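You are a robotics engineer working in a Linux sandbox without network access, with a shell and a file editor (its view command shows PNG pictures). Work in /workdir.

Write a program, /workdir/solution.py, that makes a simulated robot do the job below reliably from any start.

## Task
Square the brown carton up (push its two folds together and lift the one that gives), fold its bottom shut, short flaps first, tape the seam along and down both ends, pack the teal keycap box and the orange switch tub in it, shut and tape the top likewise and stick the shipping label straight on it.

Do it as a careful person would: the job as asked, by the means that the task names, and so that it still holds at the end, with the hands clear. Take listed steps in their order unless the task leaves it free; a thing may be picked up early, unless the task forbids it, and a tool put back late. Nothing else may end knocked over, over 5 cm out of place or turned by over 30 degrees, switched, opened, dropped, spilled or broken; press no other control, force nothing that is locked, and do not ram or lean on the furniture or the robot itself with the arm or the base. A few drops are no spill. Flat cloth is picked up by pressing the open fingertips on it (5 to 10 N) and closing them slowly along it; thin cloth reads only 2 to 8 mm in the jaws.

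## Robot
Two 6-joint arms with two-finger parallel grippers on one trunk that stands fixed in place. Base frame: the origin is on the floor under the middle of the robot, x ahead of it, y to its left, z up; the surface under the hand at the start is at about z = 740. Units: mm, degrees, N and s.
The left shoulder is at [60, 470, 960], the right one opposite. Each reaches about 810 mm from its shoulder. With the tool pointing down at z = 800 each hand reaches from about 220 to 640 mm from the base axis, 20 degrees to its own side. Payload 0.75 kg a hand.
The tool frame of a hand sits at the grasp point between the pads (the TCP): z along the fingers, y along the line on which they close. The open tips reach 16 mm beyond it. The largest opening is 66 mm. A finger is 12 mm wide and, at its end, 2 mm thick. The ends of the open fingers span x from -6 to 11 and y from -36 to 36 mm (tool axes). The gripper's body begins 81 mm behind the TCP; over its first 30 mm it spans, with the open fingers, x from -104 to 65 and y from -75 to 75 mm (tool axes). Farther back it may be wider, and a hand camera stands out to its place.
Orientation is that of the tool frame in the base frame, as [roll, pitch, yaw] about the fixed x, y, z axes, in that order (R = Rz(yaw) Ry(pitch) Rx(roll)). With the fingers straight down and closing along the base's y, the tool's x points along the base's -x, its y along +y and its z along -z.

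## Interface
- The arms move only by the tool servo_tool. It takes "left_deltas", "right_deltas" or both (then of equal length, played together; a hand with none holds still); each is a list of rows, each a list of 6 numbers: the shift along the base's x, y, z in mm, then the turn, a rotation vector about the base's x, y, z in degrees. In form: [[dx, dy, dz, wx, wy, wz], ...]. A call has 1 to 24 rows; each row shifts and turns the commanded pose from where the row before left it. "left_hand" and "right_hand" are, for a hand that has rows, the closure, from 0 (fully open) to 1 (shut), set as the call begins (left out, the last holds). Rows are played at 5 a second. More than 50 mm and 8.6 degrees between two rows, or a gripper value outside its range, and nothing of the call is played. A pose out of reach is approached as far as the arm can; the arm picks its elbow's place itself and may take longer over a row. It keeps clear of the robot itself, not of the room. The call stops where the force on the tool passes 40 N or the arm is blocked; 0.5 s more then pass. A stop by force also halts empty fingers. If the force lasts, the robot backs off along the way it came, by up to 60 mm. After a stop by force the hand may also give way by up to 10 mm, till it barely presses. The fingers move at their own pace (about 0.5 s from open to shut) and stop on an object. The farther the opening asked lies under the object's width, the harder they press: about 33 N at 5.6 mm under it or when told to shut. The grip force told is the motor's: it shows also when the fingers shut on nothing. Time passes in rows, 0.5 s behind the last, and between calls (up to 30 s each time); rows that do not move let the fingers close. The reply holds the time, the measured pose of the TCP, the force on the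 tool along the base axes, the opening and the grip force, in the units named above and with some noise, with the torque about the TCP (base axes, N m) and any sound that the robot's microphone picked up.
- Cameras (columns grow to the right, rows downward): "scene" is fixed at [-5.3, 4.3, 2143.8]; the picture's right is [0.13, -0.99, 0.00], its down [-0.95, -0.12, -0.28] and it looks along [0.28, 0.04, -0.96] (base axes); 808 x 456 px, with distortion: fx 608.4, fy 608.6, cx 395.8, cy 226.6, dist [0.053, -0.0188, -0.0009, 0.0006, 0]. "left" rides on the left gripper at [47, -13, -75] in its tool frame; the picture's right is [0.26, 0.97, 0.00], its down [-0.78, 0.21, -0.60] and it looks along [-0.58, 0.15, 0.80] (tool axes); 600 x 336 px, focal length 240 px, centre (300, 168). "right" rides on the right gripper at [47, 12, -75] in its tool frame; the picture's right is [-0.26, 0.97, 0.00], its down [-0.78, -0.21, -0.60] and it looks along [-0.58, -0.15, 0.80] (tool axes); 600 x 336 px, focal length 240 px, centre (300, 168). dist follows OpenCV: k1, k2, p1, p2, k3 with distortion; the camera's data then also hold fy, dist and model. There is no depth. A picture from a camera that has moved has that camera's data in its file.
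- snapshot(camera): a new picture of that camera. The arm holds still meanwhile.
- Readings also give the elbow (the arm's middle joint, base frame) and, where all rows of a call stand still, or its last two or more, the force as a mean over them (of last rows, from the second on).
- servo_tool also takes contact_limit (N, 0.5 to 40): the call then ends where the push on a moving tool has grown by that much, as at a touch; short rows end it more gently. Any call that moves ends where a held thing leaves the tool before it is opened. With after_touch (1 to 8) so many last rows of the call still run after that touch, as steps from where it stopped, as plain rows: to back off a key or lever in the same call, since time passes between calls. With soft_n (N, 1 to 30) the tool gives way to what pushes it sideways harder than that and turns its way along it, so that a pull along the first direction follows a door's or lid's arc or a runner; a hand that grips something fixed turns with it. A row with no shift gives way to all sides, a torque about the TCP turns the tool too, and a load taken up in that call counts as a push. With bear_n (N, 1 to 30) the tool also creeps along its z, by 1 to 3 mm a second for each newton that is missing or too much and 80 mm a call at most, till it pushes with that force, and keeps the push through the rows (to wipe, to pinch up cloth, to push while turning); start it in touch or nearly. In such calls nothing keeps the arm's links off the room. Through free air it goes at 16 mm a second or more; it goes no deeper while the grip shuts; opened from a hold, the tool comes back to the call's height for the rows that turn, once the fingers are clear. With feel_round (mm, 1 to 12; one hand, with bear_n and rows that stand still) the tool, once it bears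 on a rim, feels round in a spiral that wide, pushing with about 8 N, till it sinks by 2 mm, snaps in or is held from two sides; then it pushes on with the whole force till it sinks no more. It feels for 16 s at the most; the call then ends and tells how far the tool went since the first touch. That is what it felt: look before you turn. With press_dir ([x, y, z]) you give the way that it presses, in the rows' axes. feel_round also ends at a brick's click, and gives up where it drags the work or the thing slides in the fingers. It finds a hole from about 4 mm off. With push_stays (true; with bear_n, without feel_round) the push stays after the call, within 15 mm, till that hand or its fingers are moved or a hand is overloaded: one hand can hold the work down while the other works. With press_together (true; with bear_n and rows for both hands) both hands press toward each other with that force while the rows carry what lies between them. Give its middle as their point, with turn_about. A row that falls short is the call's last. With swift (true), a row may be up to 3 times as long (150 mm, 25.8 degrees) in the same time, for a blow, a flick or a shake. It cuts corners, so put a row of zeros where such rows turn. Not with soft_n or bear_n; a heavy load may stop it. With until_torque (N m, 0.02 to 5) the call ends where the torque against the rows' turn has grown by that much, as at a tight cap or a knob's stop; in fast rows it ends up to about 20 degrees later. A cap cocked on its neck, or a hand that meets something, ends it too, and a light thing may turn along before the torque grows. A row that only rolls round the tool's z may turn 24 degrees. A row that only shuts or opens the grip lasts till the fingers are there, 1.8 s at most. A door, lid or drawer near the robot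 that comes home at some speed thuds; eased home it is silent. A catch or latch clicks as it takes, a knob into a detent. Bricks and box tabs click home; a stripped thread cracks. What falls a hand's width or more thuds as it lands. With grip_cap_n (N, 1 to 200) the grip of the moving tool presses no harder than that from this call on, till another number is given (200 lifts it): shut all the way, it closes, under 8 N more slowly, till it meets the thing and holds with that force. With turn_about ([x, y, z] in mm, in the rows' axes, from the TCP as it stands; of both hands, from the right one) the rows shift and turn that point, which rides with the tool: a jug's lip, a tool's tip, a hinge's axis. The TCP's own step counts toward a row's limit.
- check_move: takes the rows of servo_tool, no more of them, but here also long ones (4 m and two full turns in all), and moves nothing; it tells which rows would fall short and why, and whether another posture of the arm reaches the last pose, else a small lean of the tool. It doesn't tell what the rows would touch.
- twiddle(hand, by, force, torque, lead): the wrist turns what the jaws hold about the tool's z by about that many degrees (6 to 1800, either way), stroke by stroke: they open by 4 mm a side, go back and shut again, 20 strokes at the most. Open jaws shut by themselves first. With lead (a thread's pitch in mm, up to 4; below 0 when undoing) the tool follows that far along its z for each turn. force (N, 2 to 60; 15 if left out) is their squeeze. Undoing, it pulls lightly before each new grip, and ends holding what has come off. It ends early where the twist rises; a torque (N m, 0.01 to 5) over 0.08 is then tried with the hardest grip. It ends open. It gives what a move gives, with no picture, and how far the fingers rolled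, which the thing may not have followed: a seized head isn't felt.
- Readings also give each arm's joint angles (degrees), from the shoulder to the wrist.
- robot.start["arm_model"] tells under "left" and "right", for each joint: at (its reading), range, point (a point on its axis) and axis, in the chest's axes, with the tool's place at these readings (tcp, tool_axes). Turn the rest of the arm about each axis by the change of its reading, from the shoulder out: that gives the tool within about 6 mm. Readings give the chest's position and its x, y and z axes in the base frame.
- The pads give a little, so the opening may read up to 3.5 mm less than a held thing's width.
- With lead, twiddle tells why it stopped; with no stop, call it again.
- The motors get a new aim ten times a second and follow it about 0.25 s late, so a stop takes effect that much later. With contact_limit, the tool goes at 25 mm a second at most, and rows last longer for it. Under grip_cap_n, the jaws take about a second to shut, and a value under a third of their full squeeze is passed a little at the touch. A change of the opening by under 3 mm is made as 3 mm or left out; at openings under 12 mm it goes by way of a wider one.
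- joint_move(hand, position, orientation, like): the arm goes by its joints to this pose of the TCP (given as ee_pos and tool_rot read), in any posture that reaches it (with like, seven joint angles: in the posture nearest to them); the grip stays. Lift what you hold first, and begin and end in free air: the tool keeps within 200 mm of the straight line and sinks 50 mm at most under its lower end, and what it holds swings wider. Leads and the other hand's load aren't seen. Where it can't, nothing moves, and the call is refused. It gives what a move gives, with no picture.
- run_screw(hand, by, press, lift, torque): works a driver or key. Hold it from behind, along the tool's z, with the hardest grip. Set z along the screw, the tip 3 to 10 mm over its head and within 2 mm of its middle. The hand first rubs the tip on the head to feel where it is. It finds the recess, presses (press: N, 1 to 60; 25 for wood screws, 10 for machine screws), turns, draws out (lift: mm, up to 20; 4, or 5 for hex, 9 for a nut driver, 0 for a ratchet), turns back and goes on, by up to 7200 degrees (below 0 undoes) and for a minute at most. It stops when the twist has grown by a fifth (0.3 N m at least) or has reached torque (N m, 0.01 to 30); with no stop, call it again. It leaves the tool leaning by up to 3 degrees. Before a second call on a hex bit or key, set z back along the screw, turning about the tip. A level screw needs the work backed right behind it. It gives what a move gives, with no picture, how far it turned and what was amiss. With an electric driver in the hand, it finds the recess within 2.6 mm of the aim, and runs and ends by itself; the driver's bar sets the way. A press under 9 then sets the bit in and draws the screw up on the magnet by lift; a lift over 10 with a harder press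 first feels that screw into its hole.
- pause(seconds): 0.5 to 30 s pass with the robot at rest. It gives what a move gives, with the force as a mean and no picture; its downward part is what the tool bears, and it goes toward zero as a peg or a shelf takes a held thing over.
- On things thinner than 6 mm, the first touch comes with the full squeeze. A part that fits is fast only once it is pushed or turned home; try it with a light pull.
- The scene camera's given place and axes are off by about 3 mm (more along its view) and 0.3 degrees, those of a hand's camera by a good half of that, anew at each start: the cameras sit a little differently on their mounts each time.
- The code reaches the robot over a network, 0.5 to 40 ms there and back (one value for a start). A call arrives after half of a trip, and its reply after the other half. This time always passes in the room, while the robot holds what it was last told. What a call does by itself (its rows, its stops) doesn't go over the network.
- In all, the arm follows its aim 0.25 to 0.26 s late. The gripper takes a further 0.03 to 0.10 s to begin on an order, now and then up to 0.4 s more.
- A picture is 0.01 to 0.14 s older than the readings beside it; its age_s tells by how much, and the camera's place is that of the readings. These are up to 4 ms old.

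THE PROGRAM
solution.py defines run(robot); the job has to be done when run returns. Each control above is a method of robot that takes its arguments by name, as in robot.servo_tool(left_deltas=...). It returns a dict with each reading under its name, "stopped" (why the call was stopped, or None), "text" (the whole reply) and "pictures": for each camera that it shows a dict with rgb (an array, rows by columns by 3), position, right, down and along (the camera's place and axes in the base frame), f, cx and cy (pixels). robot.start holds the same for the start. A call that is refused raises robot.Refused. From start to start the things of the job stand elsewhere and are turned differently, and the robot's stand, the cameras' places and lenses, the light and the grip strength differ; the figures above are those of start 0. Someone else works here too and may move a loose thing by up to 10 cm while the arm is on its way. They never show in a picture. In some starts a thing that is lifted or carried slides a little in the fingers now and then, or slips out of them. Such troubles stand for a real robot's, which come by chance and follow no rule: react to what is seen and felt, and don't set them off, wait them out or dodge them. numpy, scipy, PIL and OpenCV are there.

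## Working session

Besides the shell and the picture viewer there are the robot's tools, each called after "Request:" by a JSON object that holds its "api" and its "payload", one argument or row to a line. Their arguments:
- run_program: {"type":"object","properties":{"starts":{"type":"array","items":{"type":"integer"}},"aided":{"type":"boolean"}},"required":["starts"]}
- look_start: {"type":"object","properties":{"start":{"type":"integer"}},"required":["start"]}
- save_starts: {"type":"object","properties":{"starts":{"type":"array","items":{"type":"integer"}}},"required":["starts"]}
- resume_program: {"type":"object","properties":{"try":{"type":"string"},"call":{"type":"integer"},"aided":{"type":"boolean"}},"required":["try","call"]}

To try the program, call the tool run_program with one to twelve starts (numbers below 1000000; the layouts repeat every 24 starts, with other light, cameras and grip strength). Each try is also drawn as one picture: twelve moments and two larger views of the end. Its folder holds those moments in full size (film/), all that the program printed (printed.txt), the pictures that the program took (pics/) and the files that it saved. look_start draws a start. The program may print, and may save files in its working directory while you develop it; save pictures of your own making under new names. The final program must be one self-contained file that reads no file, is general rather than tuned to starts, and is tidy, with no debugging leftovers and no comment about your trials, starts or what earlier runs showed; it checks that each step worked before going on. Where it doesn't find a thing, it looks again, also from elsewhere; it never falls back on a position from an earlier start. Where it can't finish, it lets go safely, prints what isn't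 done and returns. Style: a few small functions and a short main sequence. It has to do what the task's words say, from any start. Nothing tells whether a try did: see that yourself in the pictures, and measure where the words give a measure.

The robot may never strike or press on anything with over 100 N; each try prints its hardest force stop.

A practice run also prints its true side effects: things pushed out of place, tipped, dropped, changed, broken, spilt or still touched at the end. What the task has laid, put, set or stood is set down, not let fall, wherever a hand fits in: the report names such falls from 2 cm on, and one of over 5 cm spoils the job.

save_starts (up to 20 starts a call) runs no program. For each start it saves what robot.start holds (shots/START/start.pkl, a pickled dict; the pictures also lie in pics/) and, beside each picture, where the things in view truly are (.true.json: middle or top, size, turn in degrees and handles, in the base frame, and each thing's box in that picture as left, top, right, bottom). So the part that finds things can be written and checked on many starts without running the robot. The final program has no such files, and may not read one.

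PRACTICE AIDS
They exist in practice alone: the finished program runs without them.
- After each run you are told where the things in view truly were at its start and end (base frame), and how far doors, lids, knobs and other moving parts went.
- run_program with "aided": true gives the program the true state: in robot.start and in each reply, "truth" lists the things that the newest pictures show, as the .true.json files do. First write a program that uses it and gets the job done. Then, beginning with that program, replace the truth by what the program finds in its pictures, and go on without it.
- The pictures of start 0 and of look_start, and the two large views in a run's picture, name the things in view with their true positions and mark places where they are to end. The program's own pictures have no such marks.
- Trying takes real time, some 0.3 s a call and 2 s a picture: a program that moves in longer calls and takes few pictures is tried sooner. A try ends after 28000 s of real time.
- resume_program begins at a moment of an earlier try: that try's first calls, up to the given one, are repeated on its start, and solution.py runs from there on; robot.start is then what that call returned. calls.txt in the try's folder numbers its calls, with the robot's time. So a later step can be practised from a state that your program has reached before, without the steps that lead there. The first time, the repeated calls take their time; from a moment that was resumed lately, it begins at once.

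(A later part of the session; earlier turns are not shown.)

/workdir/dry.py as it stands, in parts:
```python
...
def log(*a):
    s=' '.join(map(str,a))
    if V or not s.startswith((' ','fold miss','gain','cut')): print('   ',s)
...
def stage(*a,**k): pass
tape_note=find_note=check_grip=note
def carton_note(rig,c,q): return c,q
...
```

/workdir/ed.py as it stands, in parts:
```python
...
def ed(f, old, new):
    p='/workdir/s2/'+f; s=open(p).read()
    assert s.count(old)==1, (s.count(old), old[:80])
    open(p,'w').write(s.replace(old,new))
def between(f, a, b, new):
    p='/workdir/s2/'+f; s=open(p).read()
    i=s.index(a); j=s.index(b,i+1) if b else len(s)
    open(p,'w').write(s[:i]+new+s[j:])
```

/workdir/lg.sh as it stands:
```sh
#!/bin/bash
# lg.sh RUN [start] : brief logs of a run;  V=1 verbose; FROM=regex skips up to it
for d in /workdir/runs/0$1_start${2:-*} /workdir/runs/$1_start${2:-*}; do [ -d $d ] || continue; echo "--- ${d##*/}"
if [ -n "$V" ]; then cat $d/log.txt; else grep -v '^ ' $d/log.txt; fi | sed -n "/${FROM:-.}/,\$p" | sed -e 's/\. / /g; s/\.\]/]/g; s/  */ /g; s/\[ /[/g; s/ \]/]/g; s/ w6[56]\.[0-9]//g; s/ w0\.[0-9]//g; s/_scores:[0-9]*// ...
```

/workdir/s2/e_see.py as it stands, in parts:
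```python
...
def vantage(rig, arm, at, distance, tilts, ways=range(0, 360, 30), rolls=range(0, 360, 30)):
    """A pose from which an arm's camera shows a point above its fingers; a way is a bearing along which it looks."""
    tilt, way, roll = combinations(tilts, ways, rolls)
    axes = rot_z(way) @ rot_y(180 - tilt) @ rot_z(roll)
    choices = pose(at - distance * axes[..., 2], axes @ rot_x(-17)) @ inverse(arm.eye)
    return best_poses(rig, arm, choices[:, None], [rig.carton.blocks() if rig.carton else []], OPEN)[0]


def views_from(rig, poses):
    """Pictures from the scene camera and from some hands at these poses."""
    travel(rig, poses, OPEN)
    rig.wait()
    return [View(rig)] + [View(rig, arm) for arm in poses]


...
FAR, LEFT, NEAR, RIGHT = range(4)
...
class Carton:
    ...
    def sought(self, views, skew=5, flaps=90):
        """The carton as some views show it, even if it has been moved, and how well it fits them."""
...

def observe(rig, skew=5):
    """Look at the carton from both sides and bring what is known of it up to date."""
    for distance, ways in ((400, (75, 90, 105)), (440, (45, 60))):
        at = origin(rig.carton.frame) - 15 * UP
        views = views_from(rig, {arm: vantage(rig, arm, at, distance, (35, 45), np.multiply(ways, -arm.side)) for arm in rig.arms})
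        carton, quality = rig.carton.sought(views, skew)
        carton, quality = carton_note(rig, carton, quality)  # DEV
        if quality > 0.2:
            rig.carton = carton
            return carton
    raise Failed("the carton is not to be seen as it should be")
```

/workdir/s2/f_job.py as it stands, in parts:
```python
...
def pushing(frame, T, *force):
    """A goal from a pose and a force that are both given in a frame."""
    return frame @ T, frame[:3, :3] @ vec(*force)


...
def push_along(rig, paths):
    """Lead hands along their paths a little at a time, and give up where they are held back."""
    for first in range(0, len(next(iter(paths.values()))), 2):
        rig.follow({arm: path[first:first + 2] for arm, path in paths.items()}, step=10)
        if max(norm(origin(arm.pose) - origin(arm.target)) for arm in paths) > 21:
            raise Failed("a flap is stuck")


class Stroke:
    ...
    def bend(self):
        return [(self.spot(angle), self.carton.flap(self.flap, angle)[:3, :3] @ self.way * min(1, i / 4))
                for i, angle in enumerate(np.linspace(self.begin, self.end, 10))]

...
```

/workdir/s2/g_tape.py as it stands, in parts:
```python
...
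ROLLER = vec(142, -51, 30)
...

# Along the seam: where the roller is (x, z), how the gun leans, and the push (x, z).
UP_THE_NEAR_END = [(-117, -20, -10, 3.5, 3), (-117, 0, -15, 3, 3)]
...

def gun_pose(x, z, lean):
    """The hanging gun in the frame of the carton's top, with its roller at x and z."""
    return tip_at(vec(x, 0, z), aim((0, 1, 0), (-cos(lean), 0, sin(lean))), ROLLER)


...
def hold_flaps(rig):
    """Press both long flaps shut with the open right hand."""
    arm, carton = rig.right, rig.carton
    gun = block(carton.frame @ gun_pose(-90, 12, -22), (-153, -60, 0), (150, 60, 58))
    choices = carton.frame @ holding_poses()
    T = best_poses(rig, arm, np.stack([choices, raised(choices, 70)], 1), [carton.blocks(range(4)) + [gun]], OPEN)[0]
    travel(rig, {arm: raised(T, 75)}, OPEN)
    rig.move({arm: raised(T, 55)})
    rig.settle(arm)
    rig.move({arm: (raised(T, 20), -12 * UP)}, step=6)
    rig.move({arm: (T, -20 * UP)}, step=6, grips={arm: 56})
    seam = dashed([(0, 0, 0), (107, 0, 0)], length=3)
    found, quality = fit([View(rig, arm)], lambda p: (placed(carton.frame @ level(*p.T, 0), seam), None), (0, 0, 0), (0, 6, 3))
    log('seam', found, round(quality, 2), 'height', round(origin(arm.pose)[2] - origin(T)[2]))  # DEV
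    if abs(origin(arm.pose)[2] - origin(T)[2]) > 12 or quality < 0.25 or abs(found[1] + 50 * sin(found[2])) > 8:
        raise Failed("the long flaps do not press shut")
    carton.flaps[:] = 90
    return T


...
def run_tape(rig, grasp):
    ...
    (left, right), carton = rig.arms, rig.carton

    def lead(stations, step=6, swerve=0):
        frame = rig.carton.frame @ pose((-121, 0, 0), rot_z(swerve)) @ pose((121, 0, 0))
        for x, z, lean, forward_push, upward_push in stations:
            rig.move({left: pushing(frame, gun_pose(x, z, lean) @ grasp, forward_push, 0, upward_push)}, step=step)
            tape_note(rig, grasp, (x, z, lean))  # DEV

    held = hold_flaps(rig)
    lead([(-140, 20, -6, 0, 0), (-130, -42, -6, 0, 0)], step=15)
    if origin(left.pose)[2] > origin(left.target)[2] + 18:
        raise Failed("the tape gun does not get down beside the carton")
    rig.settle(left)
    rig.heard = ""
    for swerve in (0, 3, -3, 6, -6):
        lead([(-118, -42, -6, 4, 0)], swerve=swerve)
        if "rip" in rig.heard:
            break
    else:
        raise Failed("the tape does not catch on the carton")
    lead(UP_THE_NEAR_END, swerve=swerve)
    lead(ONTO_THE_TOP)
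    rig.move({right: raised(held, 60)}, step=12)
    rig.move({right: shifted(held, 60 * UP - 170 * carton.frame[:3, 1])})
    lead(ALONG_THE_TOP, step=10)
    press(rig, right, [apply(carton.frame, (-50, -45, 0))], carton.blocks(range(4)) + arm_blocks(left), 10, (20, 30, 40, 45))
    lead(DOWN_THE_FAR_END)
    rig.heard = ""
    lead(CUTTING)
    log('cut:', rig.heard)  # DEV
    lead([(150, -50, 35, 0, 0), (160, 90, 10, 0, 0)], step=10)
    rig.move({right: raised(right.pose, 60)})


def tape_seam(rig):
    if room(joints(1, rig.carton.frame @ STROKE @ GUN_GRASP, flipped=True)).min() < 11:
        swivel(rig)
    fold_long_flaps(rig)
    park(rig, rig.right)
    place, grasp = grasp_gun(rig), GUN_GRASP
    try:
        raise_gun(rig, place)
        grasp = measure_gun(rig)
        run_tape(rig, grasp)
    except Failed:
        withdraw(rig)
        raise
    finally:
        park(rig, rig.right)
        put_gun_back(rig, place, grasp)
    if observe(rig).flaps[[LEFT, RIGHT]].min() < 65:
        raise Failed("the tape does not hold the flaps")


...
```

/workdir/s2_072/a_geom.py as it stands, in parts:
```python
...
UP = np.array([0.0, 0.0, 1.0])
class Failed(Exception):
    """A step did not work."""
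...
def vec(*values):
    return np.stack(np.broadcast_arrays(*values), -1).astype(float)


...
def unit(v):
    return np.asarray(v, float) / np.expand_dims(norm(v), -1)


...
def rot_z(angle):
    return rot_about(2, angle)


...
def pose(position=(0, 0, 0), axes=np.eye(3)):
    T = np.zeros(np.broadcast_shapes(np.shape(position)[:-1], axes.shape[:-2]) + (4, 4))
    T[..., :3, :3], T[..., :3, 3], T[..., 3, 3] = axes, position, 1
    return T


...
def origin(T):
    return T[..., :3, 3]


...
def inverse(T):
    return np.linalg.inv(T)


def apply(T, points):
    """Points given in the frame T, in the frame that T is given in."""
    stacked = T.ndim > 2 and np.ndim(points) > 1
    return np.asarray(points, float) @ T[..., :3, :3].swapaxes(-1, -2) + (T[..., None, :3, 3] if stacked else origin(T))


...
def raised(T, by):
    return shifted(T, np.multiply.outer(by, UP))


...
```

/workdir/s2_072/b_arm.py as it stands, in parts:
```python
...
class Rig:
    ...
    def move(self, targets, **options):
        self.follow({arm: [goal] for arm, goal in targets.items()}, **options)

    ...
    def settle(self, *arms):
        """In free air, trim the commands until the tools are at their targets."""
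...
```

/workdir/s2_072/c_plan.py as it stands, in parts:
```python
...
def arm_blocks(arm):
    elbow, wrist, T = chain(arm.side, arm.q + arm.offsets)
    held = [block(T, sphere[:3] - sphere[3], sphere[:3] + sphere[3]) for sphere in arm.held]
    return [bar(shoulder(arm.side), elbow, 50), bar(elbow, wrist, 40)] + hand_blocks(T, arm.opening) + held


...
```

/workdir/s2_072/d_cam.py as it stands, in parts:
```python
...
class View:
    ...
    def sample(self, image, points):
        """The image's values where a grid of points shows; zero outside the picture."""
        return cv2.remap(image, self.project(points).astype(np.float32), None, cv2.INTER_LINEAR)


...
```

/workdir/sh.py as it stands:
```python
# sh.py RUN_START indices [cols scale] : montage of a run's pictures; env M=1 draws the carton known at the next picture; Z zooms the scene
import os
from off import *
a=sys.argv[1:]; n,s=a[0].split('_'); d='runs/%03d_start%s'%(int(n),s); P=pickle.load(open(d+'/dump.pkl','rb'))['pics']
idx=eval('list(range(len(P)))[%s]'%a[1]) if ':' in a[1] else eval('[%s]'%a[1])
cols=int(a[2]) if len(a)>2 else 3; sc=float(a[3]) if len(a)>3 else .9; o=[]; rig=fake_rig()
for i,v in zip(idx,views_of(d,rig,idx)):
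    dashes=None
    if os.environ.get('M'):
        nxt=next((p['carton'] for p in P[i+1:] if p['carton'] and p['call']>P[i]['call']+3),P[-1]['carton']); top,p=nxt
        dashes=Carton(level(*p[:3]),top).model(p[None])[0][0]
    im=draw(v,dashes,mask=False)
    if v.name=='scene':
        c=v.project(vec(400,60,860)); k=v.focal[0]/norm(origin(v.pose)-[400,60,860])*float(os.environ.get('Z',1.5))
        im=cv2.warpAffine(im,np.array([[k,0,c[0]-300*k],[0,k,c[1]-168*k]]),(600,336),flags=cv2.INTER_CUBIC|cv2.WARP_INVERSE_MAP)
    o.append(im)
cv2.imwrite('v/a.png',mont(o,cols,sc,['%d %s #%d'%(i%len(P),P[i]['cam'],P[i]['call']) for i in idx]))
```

```bash
cd /workdir; cat s2/d_cam.py; sed -n '1,/^class Carton/p' s2/e_see.py
```

```text
# ---------------------------------------------------------------- pictures

class View:
    """A picture and the pose of the camera that took it."""

    def __init__(self, rig, arm=None):
        self.arm, self.name = arm, arm.name if arm else "scene"
        data = rig.robot.snapshot(camera=self.name)["pictures"][self.name]
        self.given, self.q = camera_pose(data), arm.q if arm else None
        self.rgb = np.ascontiguousarray(data["rgb"])
        self.focal, self.centre = vec(data["f"], data.get("fy", data["f"])), vec(data["cx"], data["cy"])
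        self.dist = np.array(data.get("dist", np.zeros(5)), float)
        self.pose = self.place(arm.offsets, arm.mount) if arm else self.place(None, rig.scene_mount)
        self.free, self.cache = self.free_of_arms(rig), {}
        keep(rig, self)  # DEV

    def place(self, offsets, mount):
        """The camera's pose under a calibration of its arm (if it has one) and its mount."""
        if self.arm is None:
            return self.given @ mount
        on_tool = inverse(forward(self.arm.side, self.q)) @ self.given
        return forward(self.arm.side, self.q + offsets) @ on_tool @ mount

    def free_of_arms(self, rig):
        """A mask of the pixels that no arm hides."""
        corners, parts = vec(*combinations(*[(-1, 1)] * 3)), []
        for arm in rig.arms:
            if arm is self.arm:
                section = [(-9, -2, 18), (13, -2, 18), (13, 6, 18), (-28, -2, -70), (20, -2, -60), (26, 30, -50), (0, 45, -70)]
                parts += [apply(arm.pose, (section + vec(0, arm.opening / 2, 0)) * (1, side, 1)) for side in (1, -1)]
            else:
                parts += [apply(T, corners * half) for T, half in arm_blocks(arm)[:7]]
        mask = np.ones(self.rgb.shape[:2], np.uint8)
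        for points in parts:
            points = points[apply(inverse(self.pose), points)[:, 2] > 5]
            if len(points) > 2:
                cv2.fillConvexPoly(mask, cv2.convexHull(self.project(points).astype(np.int32)), 0)
        return mask

    def project(self, points):
        x, y, depth = np.moveaxis(apply(inverse(self.pose), points), -1, 0)
        x, y = x / np.maximum(depth, 1), y / np.maximum(depth, 1)
        if self.dist.any():
            (k1, k2, p1, p2, k3), r = self.dist, np.minimum(x * x + y * y, 2)
            gain = 1 + r * (k1 + r * (k2 + r * k3))
            x, y = x * gain + 2 * p1 * x * y + p2 * (r + 2 * x * x), y * gain + p1 * (r + 2 * y * y) + 2 * p2 * x * y
        return np.clip(np.stack([x, y], -1) * self.focal + self.centre, -2e4, 2e4)

    def rays(self, pixels):
        """Unit rays through pixels, in the camera's axes."""
        flat = ((np.reshape(pixels, (-1, 2)) - self.centre) / self.focal).reshape(-1, 1, 2)
        flat = cv2.undistortPoints(flat, np.eye(3), self.dist).reshape(-1, 2)
        return unit(np.c_[flat, np.ones(len(flat))])

    def sample(self, image, points):
        """The image's values where a grid of points shows; zero outside the picture."""
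        return cv2.remap(image, self.project(points).astype(np.float32), None, cv2.INTER_LINEAR)


def grid(low, high, height, cell):
    """Points of a level rectangle, x along the columns and y along the rows."""
    return vec(*np.meshgrid(np.arange(low[0], high[0], cell), np.arange(low[1], high[1], cell)), height)


# ---------------------------------------------------------------- calibration

PRINTED_LEVELS = TABLE + vec(32, 62, 75)  # the printed tops of the keycap box, the tub and the label
ARM_SPREAD = vec(1, .5, .7, 3, 2, 3, 1.3, 1.3, 1.0, .17, .17, .17)
SCENE_SPREAD = vec(2.5, 2.5, 4, .25, .25, .25)


def features(view):
    """Rays, rough places and descriptors of the marks that a view shows on the table."""
    low, height = vec(200, -450), TABLE + 40
    points = grid(low, (850, 650), height, 1.0)
    gray = cv2.cvtColor(view.rgb, cv2.COLOR_RGB2GRAY)
    seen = cv2.erode(view.sample(np.ones_like(gray), points), np.ones((9, 9), np.uint8))
    sift = cv2.SIFT_create(contrastThreshold=0.015, enable_precise_upscale=True)
    top = view.sample(gray, points)
    marks = list({mark.pt: mark for mark in sift.detect(top, seen)}.values())
    for mark in marks:
        mark.angle = 0
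    marks, descriptors = sift.compute(top, marks)
    if len(marks) < 2:
        return None
    places = np.c_[np.array([mark.pt for mark in marks]) + low, np.full(len(marks), height)]
    return view.rays(view.project(places)), places, descriptors


def matches(views):
    """For each mark that two views share: the views' numbers and their rays to it."""
    found, pairs = [features(view) for view in views], []
    for i, j in itertools.combinations(range(len(views)), 2):
        if found[i] is None or found[j] is None:
            continue
        (rays_i, at_i, text_i), (rays_j, at_j, text_j) = found[i], found[j]
        for best, second in cv2.BFMatcher().knnMatch(text_i, text_j, k=2):
            a, b = best.queryIdx, best.trainIdx
            if best.distance < min(0.7 * second.distance, 220) and norm(at_i[a] - at_j[b]) < 120:
                pairs.append((i, j, rays_i[a], rays_j[b]))
    if len(pairs) < 150:
        raise Failed("the cameras show too little to calibrate the arms")
    return [np.array(column) for column in zip(*pairs)]


def meeting(poses, i, j, rays_i, rays_j):
    """How far pairs of rays miss (pixels), at what height they meet, and pixels per mm of that height."""
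    a = np.einsum("nij,nj->ni", poses[i, :3, :3], rays_i)
    b = np.einsum("nij,nj->ni", poses[j, :3, :3], rays_j)
    base = poses[j, :3, 3] - poses[i, :3, 3]
    across_a, across_b = np.cross(base, a), np.cross(base, b)
    miss = 240 * (across_a * b).sum(1) / np.sqrt((across_a ** 2 + across_b ** 2).sum(1) + 1e-9)
    c = (a * b).sum(1)
    far = ((base * a).sum(1) - c * (base * b).sum(1)) / (1 - c * c + 1e-6)
    return miss, poses[i, 2, 3] + far * a[:, 2], 120 * np.sqrt(np.maximum(1 - c * c, 0)) / np.maximum(far, 100)


def soft(errors, scale):
    """Residuals that count outliers little."""
    return np.sign(errors) * np.sqrt(np.log1p((errors / scale) ** 2))


def adjust(views):
    """Joint offsets and camera mounts under which the views agree; also the share of marks that do."""
    pairs = matches(views)
    spread = np.r_[ARM_SPREAD, ARM_SPREAD, SCENE_SPREAD]

    def split(x):
        parts = {"left": x[:12], "right": x[12:24], "scene": np.r_[np.zeros(6), x[24:]]}
        return {name: (part[:6], pose(part[6:9], rot(part[9:]))) for name, part in parts.items()}

    def meet(x):
        found = split(x)
        return meeting(np.array([view.place(*found[view.name]) for view in views]), *pairs)

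    def errors(x, scale, levels, printed):
        miss, height, gain = meet(x)
        return np.r_[soft(miss, scale), soft(((height - levels) * gain)[printed], scale), x / spread * 3]

    x = np.zeros(len(spread))
    for scale, band in ((20, 0), (5, 0), (1.5, 0), (1, 6), (0.5, 3)):
        miss, height, _ = meet(x)
        levels = PRINTED_LEVELS[np.abs(height[:, None] - PRINTED_LEVELS).argmin(1)]
        printed = (np.abs(height - levels) < band) & (np.abs(miss) < 1.5)
        x = least_squares(errors, x, args=(scale, levels, printed), x_scale=spread, max_nfev=15).x
    return split(x), np.mean(np.abs(meet(x)[0]) < 1.5)


CALIBRATION_POSTURES = {
    "left": [(13, -18, 130, 55, 62, -121), (-3, 10, 121, 64, 57, -99), (33, 46, 42, 0, 106, -60),
             (50, 45, 50, 6, 57, -43), (36, 6, 121, 54, 29, -42), (10, 11, 100, 48, 77, -34),
             (70, 13, 91, -29, 58, 25), (65, 46, 42, -10, 84, 46), (44, 50, 45, 44, 69, 69)],
    "right": [(7, -22, 146, 60, 45, -129), (20, 38, 68, 36, 87, -111), (66, 5, 97, -23, 67, -53),
              (41, 37, 58, -11, 86, -52), (6, 1, 116, 43, 70, -16), (59, 10, 109, -22, 31, 52),
              (40, 36, 47, 23, 92, 36), (10, 8, 99, 53, 66, 37), (39, 17, 106, 69, 28, 54)]}
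PARKED = {"left": vec(5, -25, 118, 0, 80, 0), "right": vec(-25, -25, 125, 0, 75, 0)}


def park(rig, *arms):
    travel(rig, {arm: forward(arm.side, PARKED[arm.name]) for arm in arms or rig.arms}, OPEN)


def calibrate(rig):
    """Find out how far the joints read wrong, from pictures of the table. Returns the pictures."""
    park(rig)
    views = [View(rig)]
    for arm in rig.arms:
        for q in CALIBRATION_POSTURES[arm.name]:
            rig.move({arm: forward(arm.side, vec(*q))}, by_joints=True, step=40, turn=7)
            rig.wait()
            views.append(View(rig, arm))
        park(rig, arm)
    found, agreeing = adjust(views)
    if agreeing < 0.4:
        raise Failed("the arms could not be calibrated")
    rig.scene_mount = found["scene"][1]
    for arm in rig.arms:
        arm.offsets, arm.mount = found[arm.name]
    for view in views:
        view.pose = view.place(*found[view.name])
    return views


# ---------------------------------------------------------------- fitting shapes to the edges in pictures

DIRECTIONS = 12


def edges(view):
    """For each direction in the picture, how clearly an edge runs that way at each pixel (0 to 1)."""
    lab = cv2.cvtColor(cv2.GaussianBlur(view.rgb.astype(np.float32) / 255, (0, 0), 0.8), cv2.COLOR_RGB2Lab)
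    dx, dy = cv2.Sobel(lab, -1, 1, 0), cv2.Sobel(lab, -1, 0, 1)
    found = []
    for angle in np.arange(DIRECTIONS) * 180 / DIRECTIONS:
        line = np.zeros((9, 9), np.float32)
        for along in np.arange(-4, 4.1, 0.5):
            line[round(4 + along * sin(angle)), round(4 + along * cos(angle))] += 1 / 17
        across = cv2.filter2D(cv2.addWeighted(dy, cos(angle), dx, -sin(angle), 0), -1, line)
        found.append(np.sqrt(cv2.transform(across * across, np.ones((1, 3)))))
    found = np.array(found)
    grain = np.median(found)
    found = np.maximum(found - np.roll(found, DIRECTIONS // 2, 0), 0)
    return found / (found + 2 * grain + 3) * cv2.erode(view.free, np.ones((3, 3), np.uint8))


def widened(view, pixels):
    """The view's edges, spread over some pixels, less what is usual in their neighbourhood."""
    if 0 not in view.cache:
        view.cache[0] = edges(view)
    if pixels not in view.cache:
        disc = cv2.getStructuringElement(cv2.MORPH_ELLIPSE, (pixels // 2 * 2 + 1,) * 2)
        wide = [cv2.GaussianBlur(cv2.dilate(layer, disc), (0, 0), pixels / 2) for layer in view.cache[0]]
        view.cache[pixels] = np.array([(layer - cv2.blur(layer, (20 + 4 * pixels,) * 2)) * view.free for layer in wide], np.float16)
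    return view.cache[pixels]


def behind(points, eye, panels, sizes):
    """Which points the panels hide from an eye; a panel spans y and z of its frame."""
    hidden = np.zeros(points.shape[:-1], bool)
    for frames, (width, height) in zip(inverse(panels).swapaxes(0, 1), sizes):
        p, e = apply(frames, points), apply(frames, eye)[:, None]
        met = p + (e - p) * (p[..., :1] / (p[..., :1] - e[..., :1] + 1e-9))
        hidden |= ((p[..., 0] * e[..., 0] < 0) & (np.abs(p[..., 0]) > 2) & (np.abs(met[..., 1]) < width / 2)
                   & (np.abs(met[..., 2] - height / 2) < abs(height) / 2))
    return hidden


def support(views, dashes, panels, sizes, slack):
    """For each of several sets of dashes: how much edge lies under them, and how many of them are in sight."""
    total, seen, middles = np.zeros(len(dashes)), np.zeros(len(dashes)), dashes.mean(2)
    for view in views:
        reach = norm(middles[0].mean(0) - origin(view.pose))
        maps = widened(view, max(1, round(slack * view.focal[0] / reach)))
        a, b = np.moveaxis(view.project(dashes), 2, 0)
        x, y = np.moveaxis(np.rint((a + b) / 2).astype(int), -1, 0)
        weight = np.minimum(norm(b - a) / 8, 1) * (x >= 0) * (y >= 0) * (x < maps.shape[2]) * (y < maps.shape[1])
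        if len(sizes):
            few = slice(None if len(dashes) < 100 else 1)
            weight = weight * ~behind(middles[few], origin(view.pose), panels[few], sizes)
        x, y = x.clip(0, maps.shape[2] - 1), y.clip(0, maps.shape[1] - 1)
        way = np.rint(bearing(*np.moveaxis(b - a, -1, 0)) * DIRECTIONS / 180).astype(int) % DIRECTIONS
        total += (maps[way, y, x] * weight).sum(1)
        seen += (view.free[y, x] * weight).sum(1)
    return total, seen


def fit(views, model, guess, spans, groups=((0, 1, 2),), sizes=(), doubt=lambda tries: 0):
    """The parameters near a guess under which a model's dashes lie on edges, and how well they then do (0 to 1)."""
    best, chance = np.array(guess, float), np.random.default_rng(0)
    for share, slack in ((1, 6), (.4, 4), (.2, 2), (.08, 1), (.04, 1)):
        for group in map(list, groups):
            tries = np.tile(best, (60 if len(group) == 1 else 1200 if share == 1 else 300, 1))
            tries[1:, group] += np.take(spans, group) * share * chance.uniform(-1, 1, (len(tries) - 1, len(group)))
            total, seen = support(views, *model(tries), sizes, slack)
            winner = (total - doubt(tries)).argmax()
            best = tries[winner]
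    return best, total[winner] / (seen[winner] + 10)


def dashed(*lines, length=12):
    """Lines through corners, cut into dashes."""
    runs = [np.linspace(a, b, max(2, round(norm(np.subtract(b, a)) / length) + 1)) for line in lines for a, b in zip(line, line[1:])]
    return np.concatenate([np.stack([run[:-1], run[1:]], 1) for run in runs])


def placed(frames, dashes):
    return apply(frames, dashes.reshape(-1, 3)).reshape(len(frames), -1, 2, 3)


def rectangle(x0, x1, y0, y1, z):
    return vec((x0, x1, x1, x0, x0), (y0, y0, y1, y1, y0), z)


def circle(x, y, z, radius):
    angles = np.linspace(0, 360, max(13, radius // 2))
    return vec(x + radius * cos(angles), y + radius * sin(angles), z)


# ---------------------------------------------------------------- finding the things on the table

WOOD = vec(.70, .61, .47)
COLOURS = {"wood": ((33, .25, .5), (43, .38, .9)), "brown": ((27, .38, .4), (37, .52, .69)),
           "orange": ((17, .58, .5), (29.5, 1, 2)), "teal": ((150, .18, .2), (197, 1, 2)),
           "blue": ((198, .25, .2), (240, 1, 2)), "white": ((0, 0, .62), (360, .19, 2))}

# A thing has coloured patches, further edges, marks that tell its two ends apart, and boxes that enclose it.
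Thing = collections.namedtuple("Thing", "colours patches lines marks boxes")
FLAT, KEYCAPS, TUB, GUN, LABEL = "flat carton", "keycap box", "switch tub", "tape gun", "label"
THINGS = {
    FLAT: Thing(["brown"], [rectangle(-181, 181, -120, 120, 9)], [[(-181, y, 9), (181, y, 9)] for y in (-46, 46)],
                [[(x, y, 9), (x, 2.6 * y, 9)] for x in (-32, -28) for y in (-46, 46)], [((-181, -120, 0), (181, 120, 10))]),
    KEYCAPS: Thing(["teal", "white"], [rectangle(-65, 65, -25, 25, 32)], [rectangle(-65, 65, -25, 25, 0)], [],
                   [((-65, -25, 0), (65, 25, 32))]),
    TUB: Thing(["orange"], [circle(0, 0, 62, 27)], [], [], [((-25, -25, 0), (25, 25, 62))]),
    GUN: Thing(["blue"], [circle(35, 8, 55, 37), rectangle(-153, -22, -29, -8, 46)],
               [circle(35, 8, 55, 54), circle(142, -51, 55, 12)], [],
               [((-153, -32, 0), (0, -5, 46)), ((-20, -46, 0), (90, 63, 58)), ((90, -63, 0), (154, 20, 58))]),
    LABEL: Thing(["white"], [rectangle(-50, 50, -38, 38, 75)], [], [rectangle(-26, 92, -60, 60, 75)],
                 [((-26, -60, 0), (92, 60, 75))])}


def balance(rig, views):
    """Set each camera's gains so that the table shows in its known colour."""
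    for name in {view.name for view in views}:
        table = grid((310, -400), (600, 450), TABLE, 8)
        seen = np.concatenate([view.sample(view.rgb, table).reshape(-1, 3) for view in views if view.name == name]).astype(float)
        seen = seen[seen[:, 0] > 1.08 * seen[:, 2]]
        if len(seen) > 200:
            rig.gains[name] = WOOD / np.median(seen[seen.sum(1) >= np.median(seen.sum(1))], 0)


def merit(view, points):
    """How steeply and closely a view shows each of a grid of points, if at all."""
    rays = origin(view.pose) - points
    return view.sample(view.free, points) * view.focal[0] * unit(rays)[..., 2] ** 2 / norm(rays)


def votes(rig, views, colours, points):
    """For a grid of points, the share of the views in which they have one of some colours; NaN where none shows them."""
    coloured, seen = 0, 0
    for view in views:
        if view.name in rig.gains:
            hsv = cv2.cvtColor(np.float32(cv2.blur(view.rgb, (3, 3)) * rig.gains[view.name]), cv2.COLOR_RGB2HSV)
            mask, weight = np.any([cv2.inRange(hsv, *COLOURS[colour]) for colour in colours], 0), merit(view, points) ** 2
            coloured, seen = coloured + weight * view.sample(np.float32(mask), points), seen + weight
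    return np.float32(coloured / np.where(seen > 0, seen, np.nan))


def blob(rig, views, thing, low, high, base, cell=4):
    """How well the colours of a thing match between two corners, and at what place and turn they match best."""
    size = int(max(norm(patch[:, :2]).max() for patch in thing.patches) / cell) + 5
    points = grid(np.subtract(low, size * cell), np.add(high, size * cell), base + thing.patches[0][0, 2], cell)
    own, all_of_them = (votes(rig, views, colours, points) for colours in (thing.colours[:1], thing.colours))
    likely, spilling = np.nan_to_num((own + all_of_them) / 2, nan=0.35), np.nan_to_num(all_of_them)
    found = []
    for yaw in range(0, 360, 6):
        inside = np.zeros((2 * size + 1,) * 2, np.float32)
        cv2.fillPoly(inside, [np.int32(8 * (patch @ rot_z(-yaw)[:, :2] / cell + size)) for patch in thing.patches], 1, shift=3)
        around = cv2.dilate(inside, np.ones((9, 9))) - cv2.dilate(inside, np.ones((3, 3)))
        match = (cv2.filter2D(likely, -1, inside / inside.sum()) - cv2.filter2D(spilling, -1, around / around.sum()))[size:-size, size:-size]
        found.append((match.max(), *points[size:-size, size:-size].reshape(-1, 3)[match.argmax(), :2], yaw))
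    return max(found)


def find(rig, views, name, low=(230, -450), high=(720, 720), base=TABLE):
    """Where a thing lies between two corners, on the table or at another height; None if it does not show."""
    thing = THINGS[name]
    match, *guess = blob(rig, views, thing, low, high, base)
    dashes = dashed(*thing.patches, *thing.lines)
    views = sorted(views, key=lambda view: merit(view, apply(level(*guess, base), dashes)).mean())[-4:]
    best, quality = fit(views, lambda p: (placed(level(*p.T, base), dashes), None), guess, (14, 14, 8))
    ends = level(*best[:2], best[2] + vec(0, 180), base)
    found = ends[support(views, placed(ends, dashed(*thing.marks)), None, (), 3)[0].argmax() if thing.marks else 0]
    find_note(rig, name, match, guess, found, quality)  # DEV
    return found if match > 0.37 and quality > 0.14 else None


def find_furniture(rig, views):
    """The table, the robot's platform, the wall at the left and the leaflet that leans at the back."""
    points = grid((150, -500), (800, 900), TABLE, 4)
    bare, xs, ys = np.nan_to_num(votes(rig, views, ["wood", "brown"], points)), points[0, :, 0], points[:, 0, 1]
    rig.edge = xs[(np.percentile(bare[ys < 400], 70, axis=0) > 0.4).argmax()]
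    wall = ys[np.flatnonzero(np.percentile(bare[:, xs > rig.edge], 90, axis=1) > 0.25)[-1]]
    covered = np.percentile(bare[(ys > wall - 500) & (ys < wall - 300)], 70, axis=0) < 0.3
    back = xs[np.r_[np.flatnonzero(covered & (xs > rig.edge + 350)), -1][0]]
    log('furniture', rig.edge, wall, back)  # DEV
    rig.clutter = points[::2, ::2][cv2.blur(bare, (3, 3))[::2, ::2] < 0.35]
    rig.furniture = [block(np.eye(4), (rig.edge - 5, -900, 0), (1200, 900, TABLE)),
                     block(np.eye(4), (-300, -900, 0), (175, 900, 835)),
                     block(np.eye(4), (-300, wall + 10, 0), (1200, 1200, 2000)),
                     block(pose((back - 5, 0, TABLE), rot_y(15)), (0, wall - 700, 0), (200, wall, 290))]
    rig.furniture += [block(pose(shoulder(arm.side)), (-55, -55, -130), (55, 55, 45)) for arm in rig.arms]


def vantage(rig, arm, at, distance, tilts, ways=range(0, 360, 30), rolls=range(0, 360, 30)):
    """A pose from which an arm's camera shows a point above its fingers; a way is a bearing along which it looks."""
    tilt, way, roll = combinations(tilts, ways, rolls)
    axes = rot_z(way) @ rot_y(180 - tilt) @ rot_z(roll)
    choices = pose(at - distance * axes[..., 2], axes @ rot_x(-17)) @ inverse(arm.eye)
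    return best_poses(rig, arm, choices[:, None], [rig.carton.blocks() if rig.carton else []], OPEN)[0]


def views_from(rig, poses):
    """Pictures from the scene camera and from some hands at these poses."""
    travel(rig, poses, OPEN)
    rig.wait()
    return [View(rig)] + [View(rig, arm) for arm in poses]


def overviews(rig):
    """Pictures of all of the table that the arms reach, one after another."""
    for arm, x, y in ((rig.left, 470, 520), (rig.right, 430, -290), (rig.left, 470, 230), (rig.right, 450, -50)):
        yield views_from(rig, {arm: vantage(rig, arm, vec(x, y, TABLE), 390, (0, 15, 30))})
        park(rig, arm)


def locate(rig, name, views):
    """Find a thing again near its last place; failing that, look all over the table."""
    near, stray = origin(rig.places.get(name, np.eye(4))), 300 if name == FLAT else 140
    found = find(rig, views, name, near[:2] - stray, near[:2] + stray, near[2]) if name in rig.places else None
    if found is None:
        park(rig)
        found = find(rig, sum(overviews(rig), []), name)
    if found is None:
        raise Failed(f"the {name} is not to be seen")
    rig.places[name] = found
    return found


def survey(rig):
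    views = calibrate(rig)
    for more in itertools.islice(overviews(rig), 2):
        views += more[1:]
    balance(rig, views)
    find_furniture(rig, views)
    for name in THINGS:
        found = find(rig, views, name)
        rig.places[name] = locate(rig, name, views) if found is None else found


# ---------------------------------------------------------------- the standing carton

FAR, LEFT, NEAR, RIGHT = range(4)
UPRIGHT, UPSIDE_DOWN = 98, 170  # the height of the upper flaps when shut; upside down it stands on open flaps
FLAP = 74


class Carton:
```

```bash
cd /workdir; python3 - <<'EOF'
from ed import *
between('g_tape.py', '# Along the seam: where', 'def gun_pose', '''# Along the seam: where the roller is (x, z), how the gun leans, and the push (x, z). Tape only sticks where the roller presses.
UP_THE_NEAR_END = [(-118, -20, -10, 5, 2), (-118, -4, -16, 4, 2), *((-116, z, -20, 3.5, 1) for z in (3, 9, 15, 21))]
ONTO_THE_TOP = [(-98, 5, -21, 0, -8), (-85, 8, -20, 1, -10)]
ALONG_THE_TOP = [(-65, 9, -8, 1, -13), (-20, 10, 2, 1, -17), (40, 10, 4, 1, -17), (85, 10, 8, 1, -17)]
DOWN_THE_FAR_END = [(100, 10, 22, 1, -13), (115, 8, 42, 1, -6), (125, -4, 57, 0, 0), (124, -20, 60, 0, 0),
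                    (119, -20, 60, -5, 0), (119, -50, 58, -5, 0)]
CUTTING = [(119, -50, lean, -3, 0) for lean in (42, 36, 30)]


''')
between('g_tape.py', '    def lead(stations, step=6, swerve=0):', '    held = hold_flaps', '''    def lead(stations, step=6, swerve=0):
        frame = carton.frame @ pose((-121, 0, 0), rot_z(swerve)) @ pose((121, 0, 0))
        for x, z, lean, forward_push, upward_push in stations:
            rig.move({left: pushing(frame, gun_pose(x, z, lean) @ grasp, forward_push, 0, upward_push)}, step=step)
            tape_note(rig, grasp, (x, z, lean))  # DEV
        return apply(inverse(carton.frame) @ left.pose @ inverse(grasp), ROLLER)

''')
between('g_tape.py', '    lead([(-140, 20, -6, 0, 0)', '    rig.move({right: raised(held, 60)}', '''    if lead([(-140, 20, -6, 0, 0), (-130, -42, -6, 0, 0)], step=15)[2] > -24:
        raise Failed("the tape gun does not get down beside the carton")
    rig.settle(left)
    rig.heard = ""
    for swerve in (0, 3, -3, 6, -6):
        lead([(-118, -42, -6, 4.5, 0)], swerve=swerve)
        if "rip" in rig.heard:
            break
    else:
        raise Failed("the tape does not catch on the carton")
    for station in UP_THE_NEAR_END:
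        x, _, z = lead([station], swerve=swerve)
        if x > -106 and z > 5:
            break
    lead(ONTO_THE_TOP)
''')
ed('g_tape.py', "arm_blocks(left), 10, (20, 30, 40, 45))", "arm_blocks(left), 16, (20, 30, 40, 45))")
ed('g_tape.py', "rig.move({arm: (T, -20 * UP)}, step=6", "rig.move({arm: (T, -24 * UP)}, step=6")
ed('g_tape.py', '''def tape_seam(rig):''', '''def check_tape(rig):
    """The tape must show, redder than the card beside it, all along the seam and down both ends."""
    views = look_at_carton(rig, 360, (45, 55), (55, 65, 75), 180)
    carton = observe(rig, views=views)
    x, z = np.r_[[-109] * 12, np.arange(-100, 101, 20), [109] * 12], np.r_[np.arange(-60, 0, 5), [0] * 11, np.arange(-5, -61, -5)]
    points = apply(carton.frame, vec(x[:, None], vec(-10, 0, 10, -58, -48, 48, 58), z[:, None] - 1))
    normals, redder, seen = vec(np.sign(x) * (z < 0), 0, z == 0) @ carton.frame[:3, :3].T, 0, 1e-9
    for view in views:
        facing = np.maximum((unit(origin(view.pose) - points[:, 1]) * normals).sum(1) - 0.25, 0) * view.sample(view.free, points).min(1)
        red, _, blue = np.moveaxis(np.log(view.sample(cv2.blur(view.rgb, (3, 3)), points) + 1.0), -1, 0)
        redder, seen = redder + facing * (np.median((red - blue)[:, :3], 1) - np.median((red - blue)[:, 3:], 1)), seen + facing
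    shown = np.int32(100 * redder / seen)
    log('tape', shown[:12], shown[12:23], shown[23:], 'seen', seen[[8, 17, 26]])  # DEV
    if carton.flaps[[LEFT, RIGHT]].min() < 65:
        raise Failed("the tape does not hold the flaps")


def tape_seam(rig):''')
ed('g_tape.py', '''    if observe(rig).flaps[[LEFT, RIGHT]].min() < 65:
        raise Failed("the tape does not hold the flaps")
''', '''    check_tape(rig)
''')
between('e_see.py', 'def observe(rig, skew=5):', None, '''def observe(rig, skew=5, looks=((400, (35, 45), (75, 90, 105)), (440, (35, 45), (45, 60)))):
    """Look at the carton from both sides and bring what is known of it up to date. Returns the views.

    A look has a distance, tilts and bearings for the right hand's camera; the left one's stands opposite."""
    for distance, tilts, ways in looks:
        at = origin(rig.carton.frame) - 15 * UP
        views = views_from(rig, {arm: vantage(rig, arm, at, distance, tilts, np.add(ways, 90 + 90 * arm.side)) for arm in rig.arms})
        carton, quality = rig.carton.sought(views, skew)
        carton, quality = carton_note(rig, carton, quality)  # DEV
        if quality > 0.2:
            rig.carton = carton
            return views
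    raise Failed("the carton is not to be seen as it should be")
''')
ed('e_see.py', '(440, (35, 45), (45, 60))', '(440, (35, 45), (45, 60, 120, 135))')
ed('g_tape.py', '''    views = look_at_carton(rig, 360, (45, 55), (55, 65, 75), 180)
    carton = observe(rig, views=views)
''', '''    views, carton = observe(rig, looks=((360, (45, 55), (55, 65)), (420, (45, 55), (60, 75)))), rig.carton
''')
ed('f_job.py', "self.way * min(1, i / 4))", "self.way * min(1, i / 2))")
ed('f_job.py', "for arm in paths) > 21:", "for arm in paths) > 24:")
EOF
grep -n "observe(rig[^)]*)\.\|= observe" s2/*.py; ./mk.sh 10; python3 dry.py 0 2>&1 | tail -12 | cut -c1-200
```

```text
s2/g_tape.py:206:    views, carton = observe(rig, looks=((360, (45, 55), (55, 65)), (420, (45, 55), (60, 75)))), rig.carton
    if s!='-v': dry(int(s))
                ~~~^^^^^^^^
  File "/workdir/dry.py", line 58, in dry
    try: step(rig)
         ~~~~^^^^^
  File "solution.py", line 1856, in tape_seam
    check_tape(rig)
    ~~~~~~~~~~^^^^^
  File "solution.py", line 1831, in check_tape
    facing = np.maximum((unit(origin(view.pose) - points[:, 1]) * normals).sum(1) - 0.25, 0) * view.sample(view.free, points).min(1)
                                     ^^^^^^^^^
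AttributeError: 'NoneType' object has no attribute 'pose'
```

```bash
cd /workdir; sed -i 's/^tape_note=find_note=check_grip=note/tape_note=find_note=check_grip=check_tape=note/' dry.py; python3 dry.py 0 2>&1 | tail -3 | cut -c1-200
```

```text
    seam [0. 0. 0.] 1 height 0
    feeder [0. 0. 0.] 8 8
    calls 433 cpu 20 wedge_open/l/tape gun:3
```

Request:
{"api": "resume_program", "payload": {
  "try": "076_start0",
  "call": 554,
  "aided": true
}}

```text
start 0: the program ran to its end; ended at 1345 s after 224 calls; force stops 0; side effects: none; picture: runs/077_start0/film.png
truly, at the start (base frame, mm): teal keycap box middle [318.0, -242.0, 756.0], turned 125.0 degrees; brown carton inside top [330.0, 211.0, 818.0], turned -69.0 degrees; orange switch tub middle [425.0, -81.0, 771.0], turned -147.0 degrees; shipping label middle [541.0, -128.0, 815.0], turned -92.0 degrees; brown carton left wall middle [357.0, 254.0, 748.0], turned to 2.0 degrees (shut 90.0, open 0.0); brown carton back bottom flap middle [342.0, 56.0, 751.0], turned to 0.0 degrees (shut 90.0, open 0.0); brown carton left bottom flap middle [282.0, 225.0, 748.0], turned to 0.0 degrees (shut 90.0, open 0.0); brown carton left top flap middle [431.0, 282.0, 748.0], turned to 0.0 degrees (shut 90.0, open 0.0); brown carton front bottom flap middle [289.0, 196.0, 742.0], turned to 0.0 degrees (shut 90.0, open 0.0); brown carton front top flap middle [446.0, 255.0, 742.0], turned to 0.0 degrees (shut 90.0, open 0.0); brown carton back wall middle [420.0, 85.0, 751.0], turned to 178.0 degrees (shut 90.0, open 0.0); brown carton back top flap middle [499.0, 115.0, 751.0], turned to 0.0 degrees (shut 90.0, open 0.0); label feeder middle [574.0, -129.0, 777.0], turned -92.0 degrees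; blue tape gun middle [443.0, 502.0, 769.0], turned 17.0 degrees; carton leaflet middle [741.0, 226.0, 873.0], turned -94.0 degrees
truly, at the end (base frame, mm): brown carton middle [481.0, 274.0, 787.0], turned 43.0 degrees; teal keycap box middle [560.0, 205.0, 763.0], turned 44.0 degrees; shipping label middle [541.0, -128.0, 815.0], turned -92.0 degrees; blue tape gun middle [468.0, 519.0, 769.0], turned 16.0 degrees; brown carton front top flap middle [502.0, 252.0, 857.0], turned to 51.9 degrees (shut 90.0, open 0.0); brown carton right top flap middle [587.0, 267.0, 830.0], turned to 88.8 degrees (shut 90.0, open 0.0); brown carton right wall middle [614.0, 294.0, 788.0], turned to 87.4 degrees (shut 90.0, open 0.0); sticker roll middle [316.0, -500.0, 752.0], turned 90.0 degrees; brown carton left top flap middle [485.0, 174.0, 830.0], turned to 88.7 degrees (shut 90.0, open 0.0); brown carton back top flap middle [570.0, 189.0, 856.0], turned to 52.8 degrees (shut 90.0, open 0.0); brown carton left wall middle [459.0, 147.0, 788.0], turned to 87.4 degrees (shut 90.0, open 0.0); carton leaflet middle [765.0, 233.0, 873.0], turned -90.0 degrees; teal t-shirt middle [500.0, -755.0, 742.0], its own corners (two of the hem, then the upper outer ends) [[231.0, -586.0, 742.0], [250.0, -950.0, 743.0], [641.0, -1022.0, 743.0], [612.0, -474.0, 743.0]], the middle of its top edge [724.0, -743.0, 742.0], 100% lying open
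truly, parts that move: brown carton left wall turns from 90 (shut) to 0 (open) degrees: 2 at the start, 2 to 87.7 on the way, 87.4 at the end; brown carton back bottom flap turns from 90 (shut) to 0 (open) degrees: 0 at the start, 0 to 90 on the way, 89.9 at the end; brown carton left bottom flap turns from 90 (shut) to 0 (open) degrees: 0 at the start, 0 to 89.7 on the way, 89.7 at the end; brown carton left top flap turns from 90 (shut) to 0 (open) degrees: 0 at the start, 0 to 130 on the way, 88.7 at the end; brown carton front bottom flap turns from 90 (shut) to 0 (open) degrees: 0 at the start, 0 to 90.1 on the way, 89.9 at the end; brown carton front top flap turns from 90 (shut) to 0 (open) degrees: 0 at the start, -39.8 to 90.3 on the way, 51.9 at the end; brown carton back wall turns from 90 (shut) to 0 (open) degrees: 178 at the start, 92.3 to 178 on the way, 92.6 at the end; brown carton back top flap turns from 90 (shut) to 0 (open) degrees: 0 at the start, -40.7 to 90.3 on the way, 52.8 at the end
the tape does not hold the flaps: trying again
the right hand cannot get to where it is needed: trying again
the right hand cannot get to where it is needed: trying again
```

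```bash
cd /workdir; cat > tp.sh <<'EOF'
#!/bin/bash
# tp.sh RUN [start]: roller path and sounds
for d in /workdir/runs/0$1_start${2:-*} /workdir/runs/$1_start${2:-*}; do [ -d $d ] || continue; echo "--- ${d##*/}"; grep "^ roller\|heard\|^gun \|^seam\|^tape" $d/log.txt | sed -E "s/^ #.*heard: ([a-z, ]*).*/<\1>/; s/ roller \(([^)]*)\)/(\1)/; s/\. / /g; s/\.\]/]/g; s/  +/ /g; s/\[ /[/g; s/, /,/g; s/\] -?[0-9]+$/]/; s/\) \[/)[/; s/rip/r/g" | tr '\n' ' ' | sed 's/gun q/\ngun q/g; s/ tape /\ntape /g'; echo; done
EOF
chmod +x tp.sh; ./tp.sh 77; ./lg.sh 77; python3 sh.py 77_0 -3:
```

```text
--- 077_start0

gun q0.42 [-6 1.8 -7.9 1.5 -4.1 0.3] true [2.5 -4.5 -1.7] roller err [1.6 -2.5 1.9] seam [0 -1.3 -1.1] 0.31 height -6 (-140,20,-6)[-139 1 16] (-130,-42,-6)[-130 3 -46] <r> (-118,-42,-6)[-113 -2 -39] (-118,-20,-10)[-108 -3 -14] <r> (-118,-4,-16)[-104 -4 5] (-98,5,-21)[-108 2 1] (-85,8,-20)[-109 9 -11] (-65,9,-8)[-71 11 -14] (-20,10,2)[-24 17 -20] (40,10,4)[35 16 -11] (85,10,8)[79 13 -9] (100,10,22)[94 7 -4] (115,8,42)[114 2 1] (125,-4,57)[112 -2 -1] (124,-20,60)[110 -8 -5] (119,-20,60)[98 -5 -14] (119,-50,58)[95 -7 -36] <snap> (119,-50,42)[103 -3 -45] (119,-50,36)[101 -3 -47] (119,-50,30)[102 -3 -48] (150,-50,35)[140 -4 -49] (160,90,10)[160 -0 90]
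tape [0 0 7 34 62 67 68 69 71 71 58 17] [-5 -3 0 -1 -59 17 -2 -1 -1 -24 -34] [0 0 0 0 0 0 0 0 0 0 0 0] seen [0.6 0.2 0 ] 
--- 077_start0
resumed /workdir/runs/076_start0/state_915.10.pkl 915.1
find tape gun m0.49 q0.34 [443 508] 16 err [1.4 1] -0.5
gun q0.42 [-6 1.8 -7.9 1.5 -4.1 0.3] true [2.5 -4.5 -1.7] roller err [1.6 -2.5 1.9]
seam [0 -1.3 -1.1] 0.31 height -6
MOVED brown carton ([362.0, 122.0, 787.0], 599) [404.0, 146.0, 787.0] #600 run_tape:1814 [array([-43, -120, 214], dtype=int32), array([112, -217, 125], dtype=int32)]
MOVED teal keycap box ([417.0, 34.0, 763.0], 599) [457.0, 57.0, 763.0] #600 run_tape:1814 [array([-98, -32, 238], dtype=int32), array([57, -129, 149], dtype=int32)]
MOVED orange switch tub ([385.0, 86.0, 774.0], 599) [426.0, 110.0, 774.0] #600 run_tape:1814 [array([-66, -84, 227], dtype=int32), array([89, -181, 138], dtype=int32)]
MOVED brown carton back wall ([435.0, -13.0, 787.0], 599) [475.0, 10.0, 787.0] #600 run_tape:1814 [array([-116, 14, 214], dtype=int32), array([39, -82, 125], dtype=int32)]
MOVED brown carton ([404.0, 146.0, 787.0], 600) [456.0, 174.0, 787.0] #601 run_tape:1814 [array([-28, -110, 224], dtype=int32), array([70, -241, 126], dtype=int32)]
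MOVED teal keycap box ([457.0, 57.0, 763.0], 600) [509.0, 85.0, 763.0] #601 run_tape:1814 [array([-81, -21, 248], dtype=int32), array([17, -152, 150], dtype=int32)]
MOVED orange switch tub ([426.0, 110.0, 774.0], 600) [478.0, 138.0, 774.0] #601 run_tape:1814 [array([-50, -74, 237], dtype=int32), array([48, -205, 139], dtype=int32)]
MOVED brown carton back wall ([475.0, 10.0, 787.0], 600) [528.0, 38.0, 788.0] #601 run_tape:1814 [array([-99, 25, 224], dtype=int32), array([0, -105, 126], dtype=int32)]
MOVED brown carton ([456.0, 174.0, 787.0], 601) [484.0, 217.0, 787.0] #602 run_tape:1814 [array([-32, -113, 227], dtype=int32), array([18, -269, 126], dtype=int32)]
MOVED teal keycap box ([509.0, 85.0, 763.0], 601) [536.0, 128.0, 763.0] #602 run_tape:1814 [array([-85, -24, 251], dtype=int32), array([-34, -180, 150], dtype=int32)]
MOVED orange switch tub ([478.0, 138.0, 774.0], 601) [506.0, 181.0, 774.0] #602 run_tape:1814 [array([-54, -77, 240], dtype=int32), array([-3, -233, 139], dtype=int32)]
MOVED brown carton back wall ([528.0, 38.0, 788.0], 601) [554.0, 81.0, 788.0] #602 run_tape:1814 [array([-104, 22, 226], dtype=int32), array([-53, -133, 125], dtype=int32)]
cut: snap
MOVED brown carton ([493.0, 239.0, 787.0], 614) [482.0, 270.0, 787.0] #615 run_tape:1820 [array([61, -113, 172], dtype=int32), array([-163, -278, 50], dtype=int32)]
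MOVED teal keycap box ([552.0, 153.0, 763.0], 614) [559.0, 200.0, 763.0] #615 run_tape:1820 [array([2, -27, 196], dtype=int32), array([-222, -192, 74], dtype=int32)]
MOVED orange switch tub ([518.0, 204.0, 774.0], 614) [514.0, 241.0, 774.0] #615 run_tape:1820 [array([36, -78, 185], dtype=int32), array([-188, -243, 63], dtype=int32)]
MOVED brown carton back wall ([573.0, 108.0, 788.0], 614) [590.0, 161.0, 788.0] #615 run_tape:1820 [array([-18, 17, 171], dtype=int32), array([-243, -147, 49], dtype=int32)]
carton #636 P7 q0.29 [533 223 44 -4 88 92 86 54] true [533 223 44 -2 89 52 89 53]
tape [0 0 7 34 62 67 68 69 71 71 58 17] [-5 -3 0 -1 -59 17 -2 -1 -1 -24 -34] [0 0 0 0 0 0 0 0 0 0 0 0] seen [0.6 0.2 0]
TROUBLE tape_seam the tape does not hold the flaps #636 [('tape_seam', 1856), ('check_tape', 1837)]
carton #646 P10 q0.30 [532 222 44 -4 91 53 87 53] true [533 223 44 -2 89 52 89 53]
find tape gun m0.48 q0.33 [449 512] 17 err [-0.4 1.5] 0.8
plan measure_gun:1745 r -999
TROUBLE tape_seam the right hand cannot get to where it is needed #681 [('tape_seam', 1848), ('measure_gun', 1745)]
carton #692 P15 q0.31 [532 221 44 -5 91 52 87 53] true [533 223 44 -2 89 52 89 53]
find tape gun m0.48 q0.34 [454 515] 17 err [0.5 0.8] -0.1
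plan measure_gun:1745 r -999
TROUBLE tape_seam the right hand cannot get to where it is needed #727 [('tape_seam', 1848), ('measure_gun', 1745)]
carton #738 P20 q0.31 [532 221 44 -5 91 53 87 53] true [533 223 44 -2 89 52 89 53]
find tape gun m0.48 q0.34 [458 518] 17 err [0.3 0.6] -0.3
plan measure_gun:1745 r -999
TROUBLE tape_seam the right hand cannot get to where it is needed #771 [('tape_seam', 1848), ('measure_gun', 1745)]
TROUBLE run the right hand cannot get to where it is needed #775 [('tape_seam', 1848), ('measure_gun', 1745)]
```

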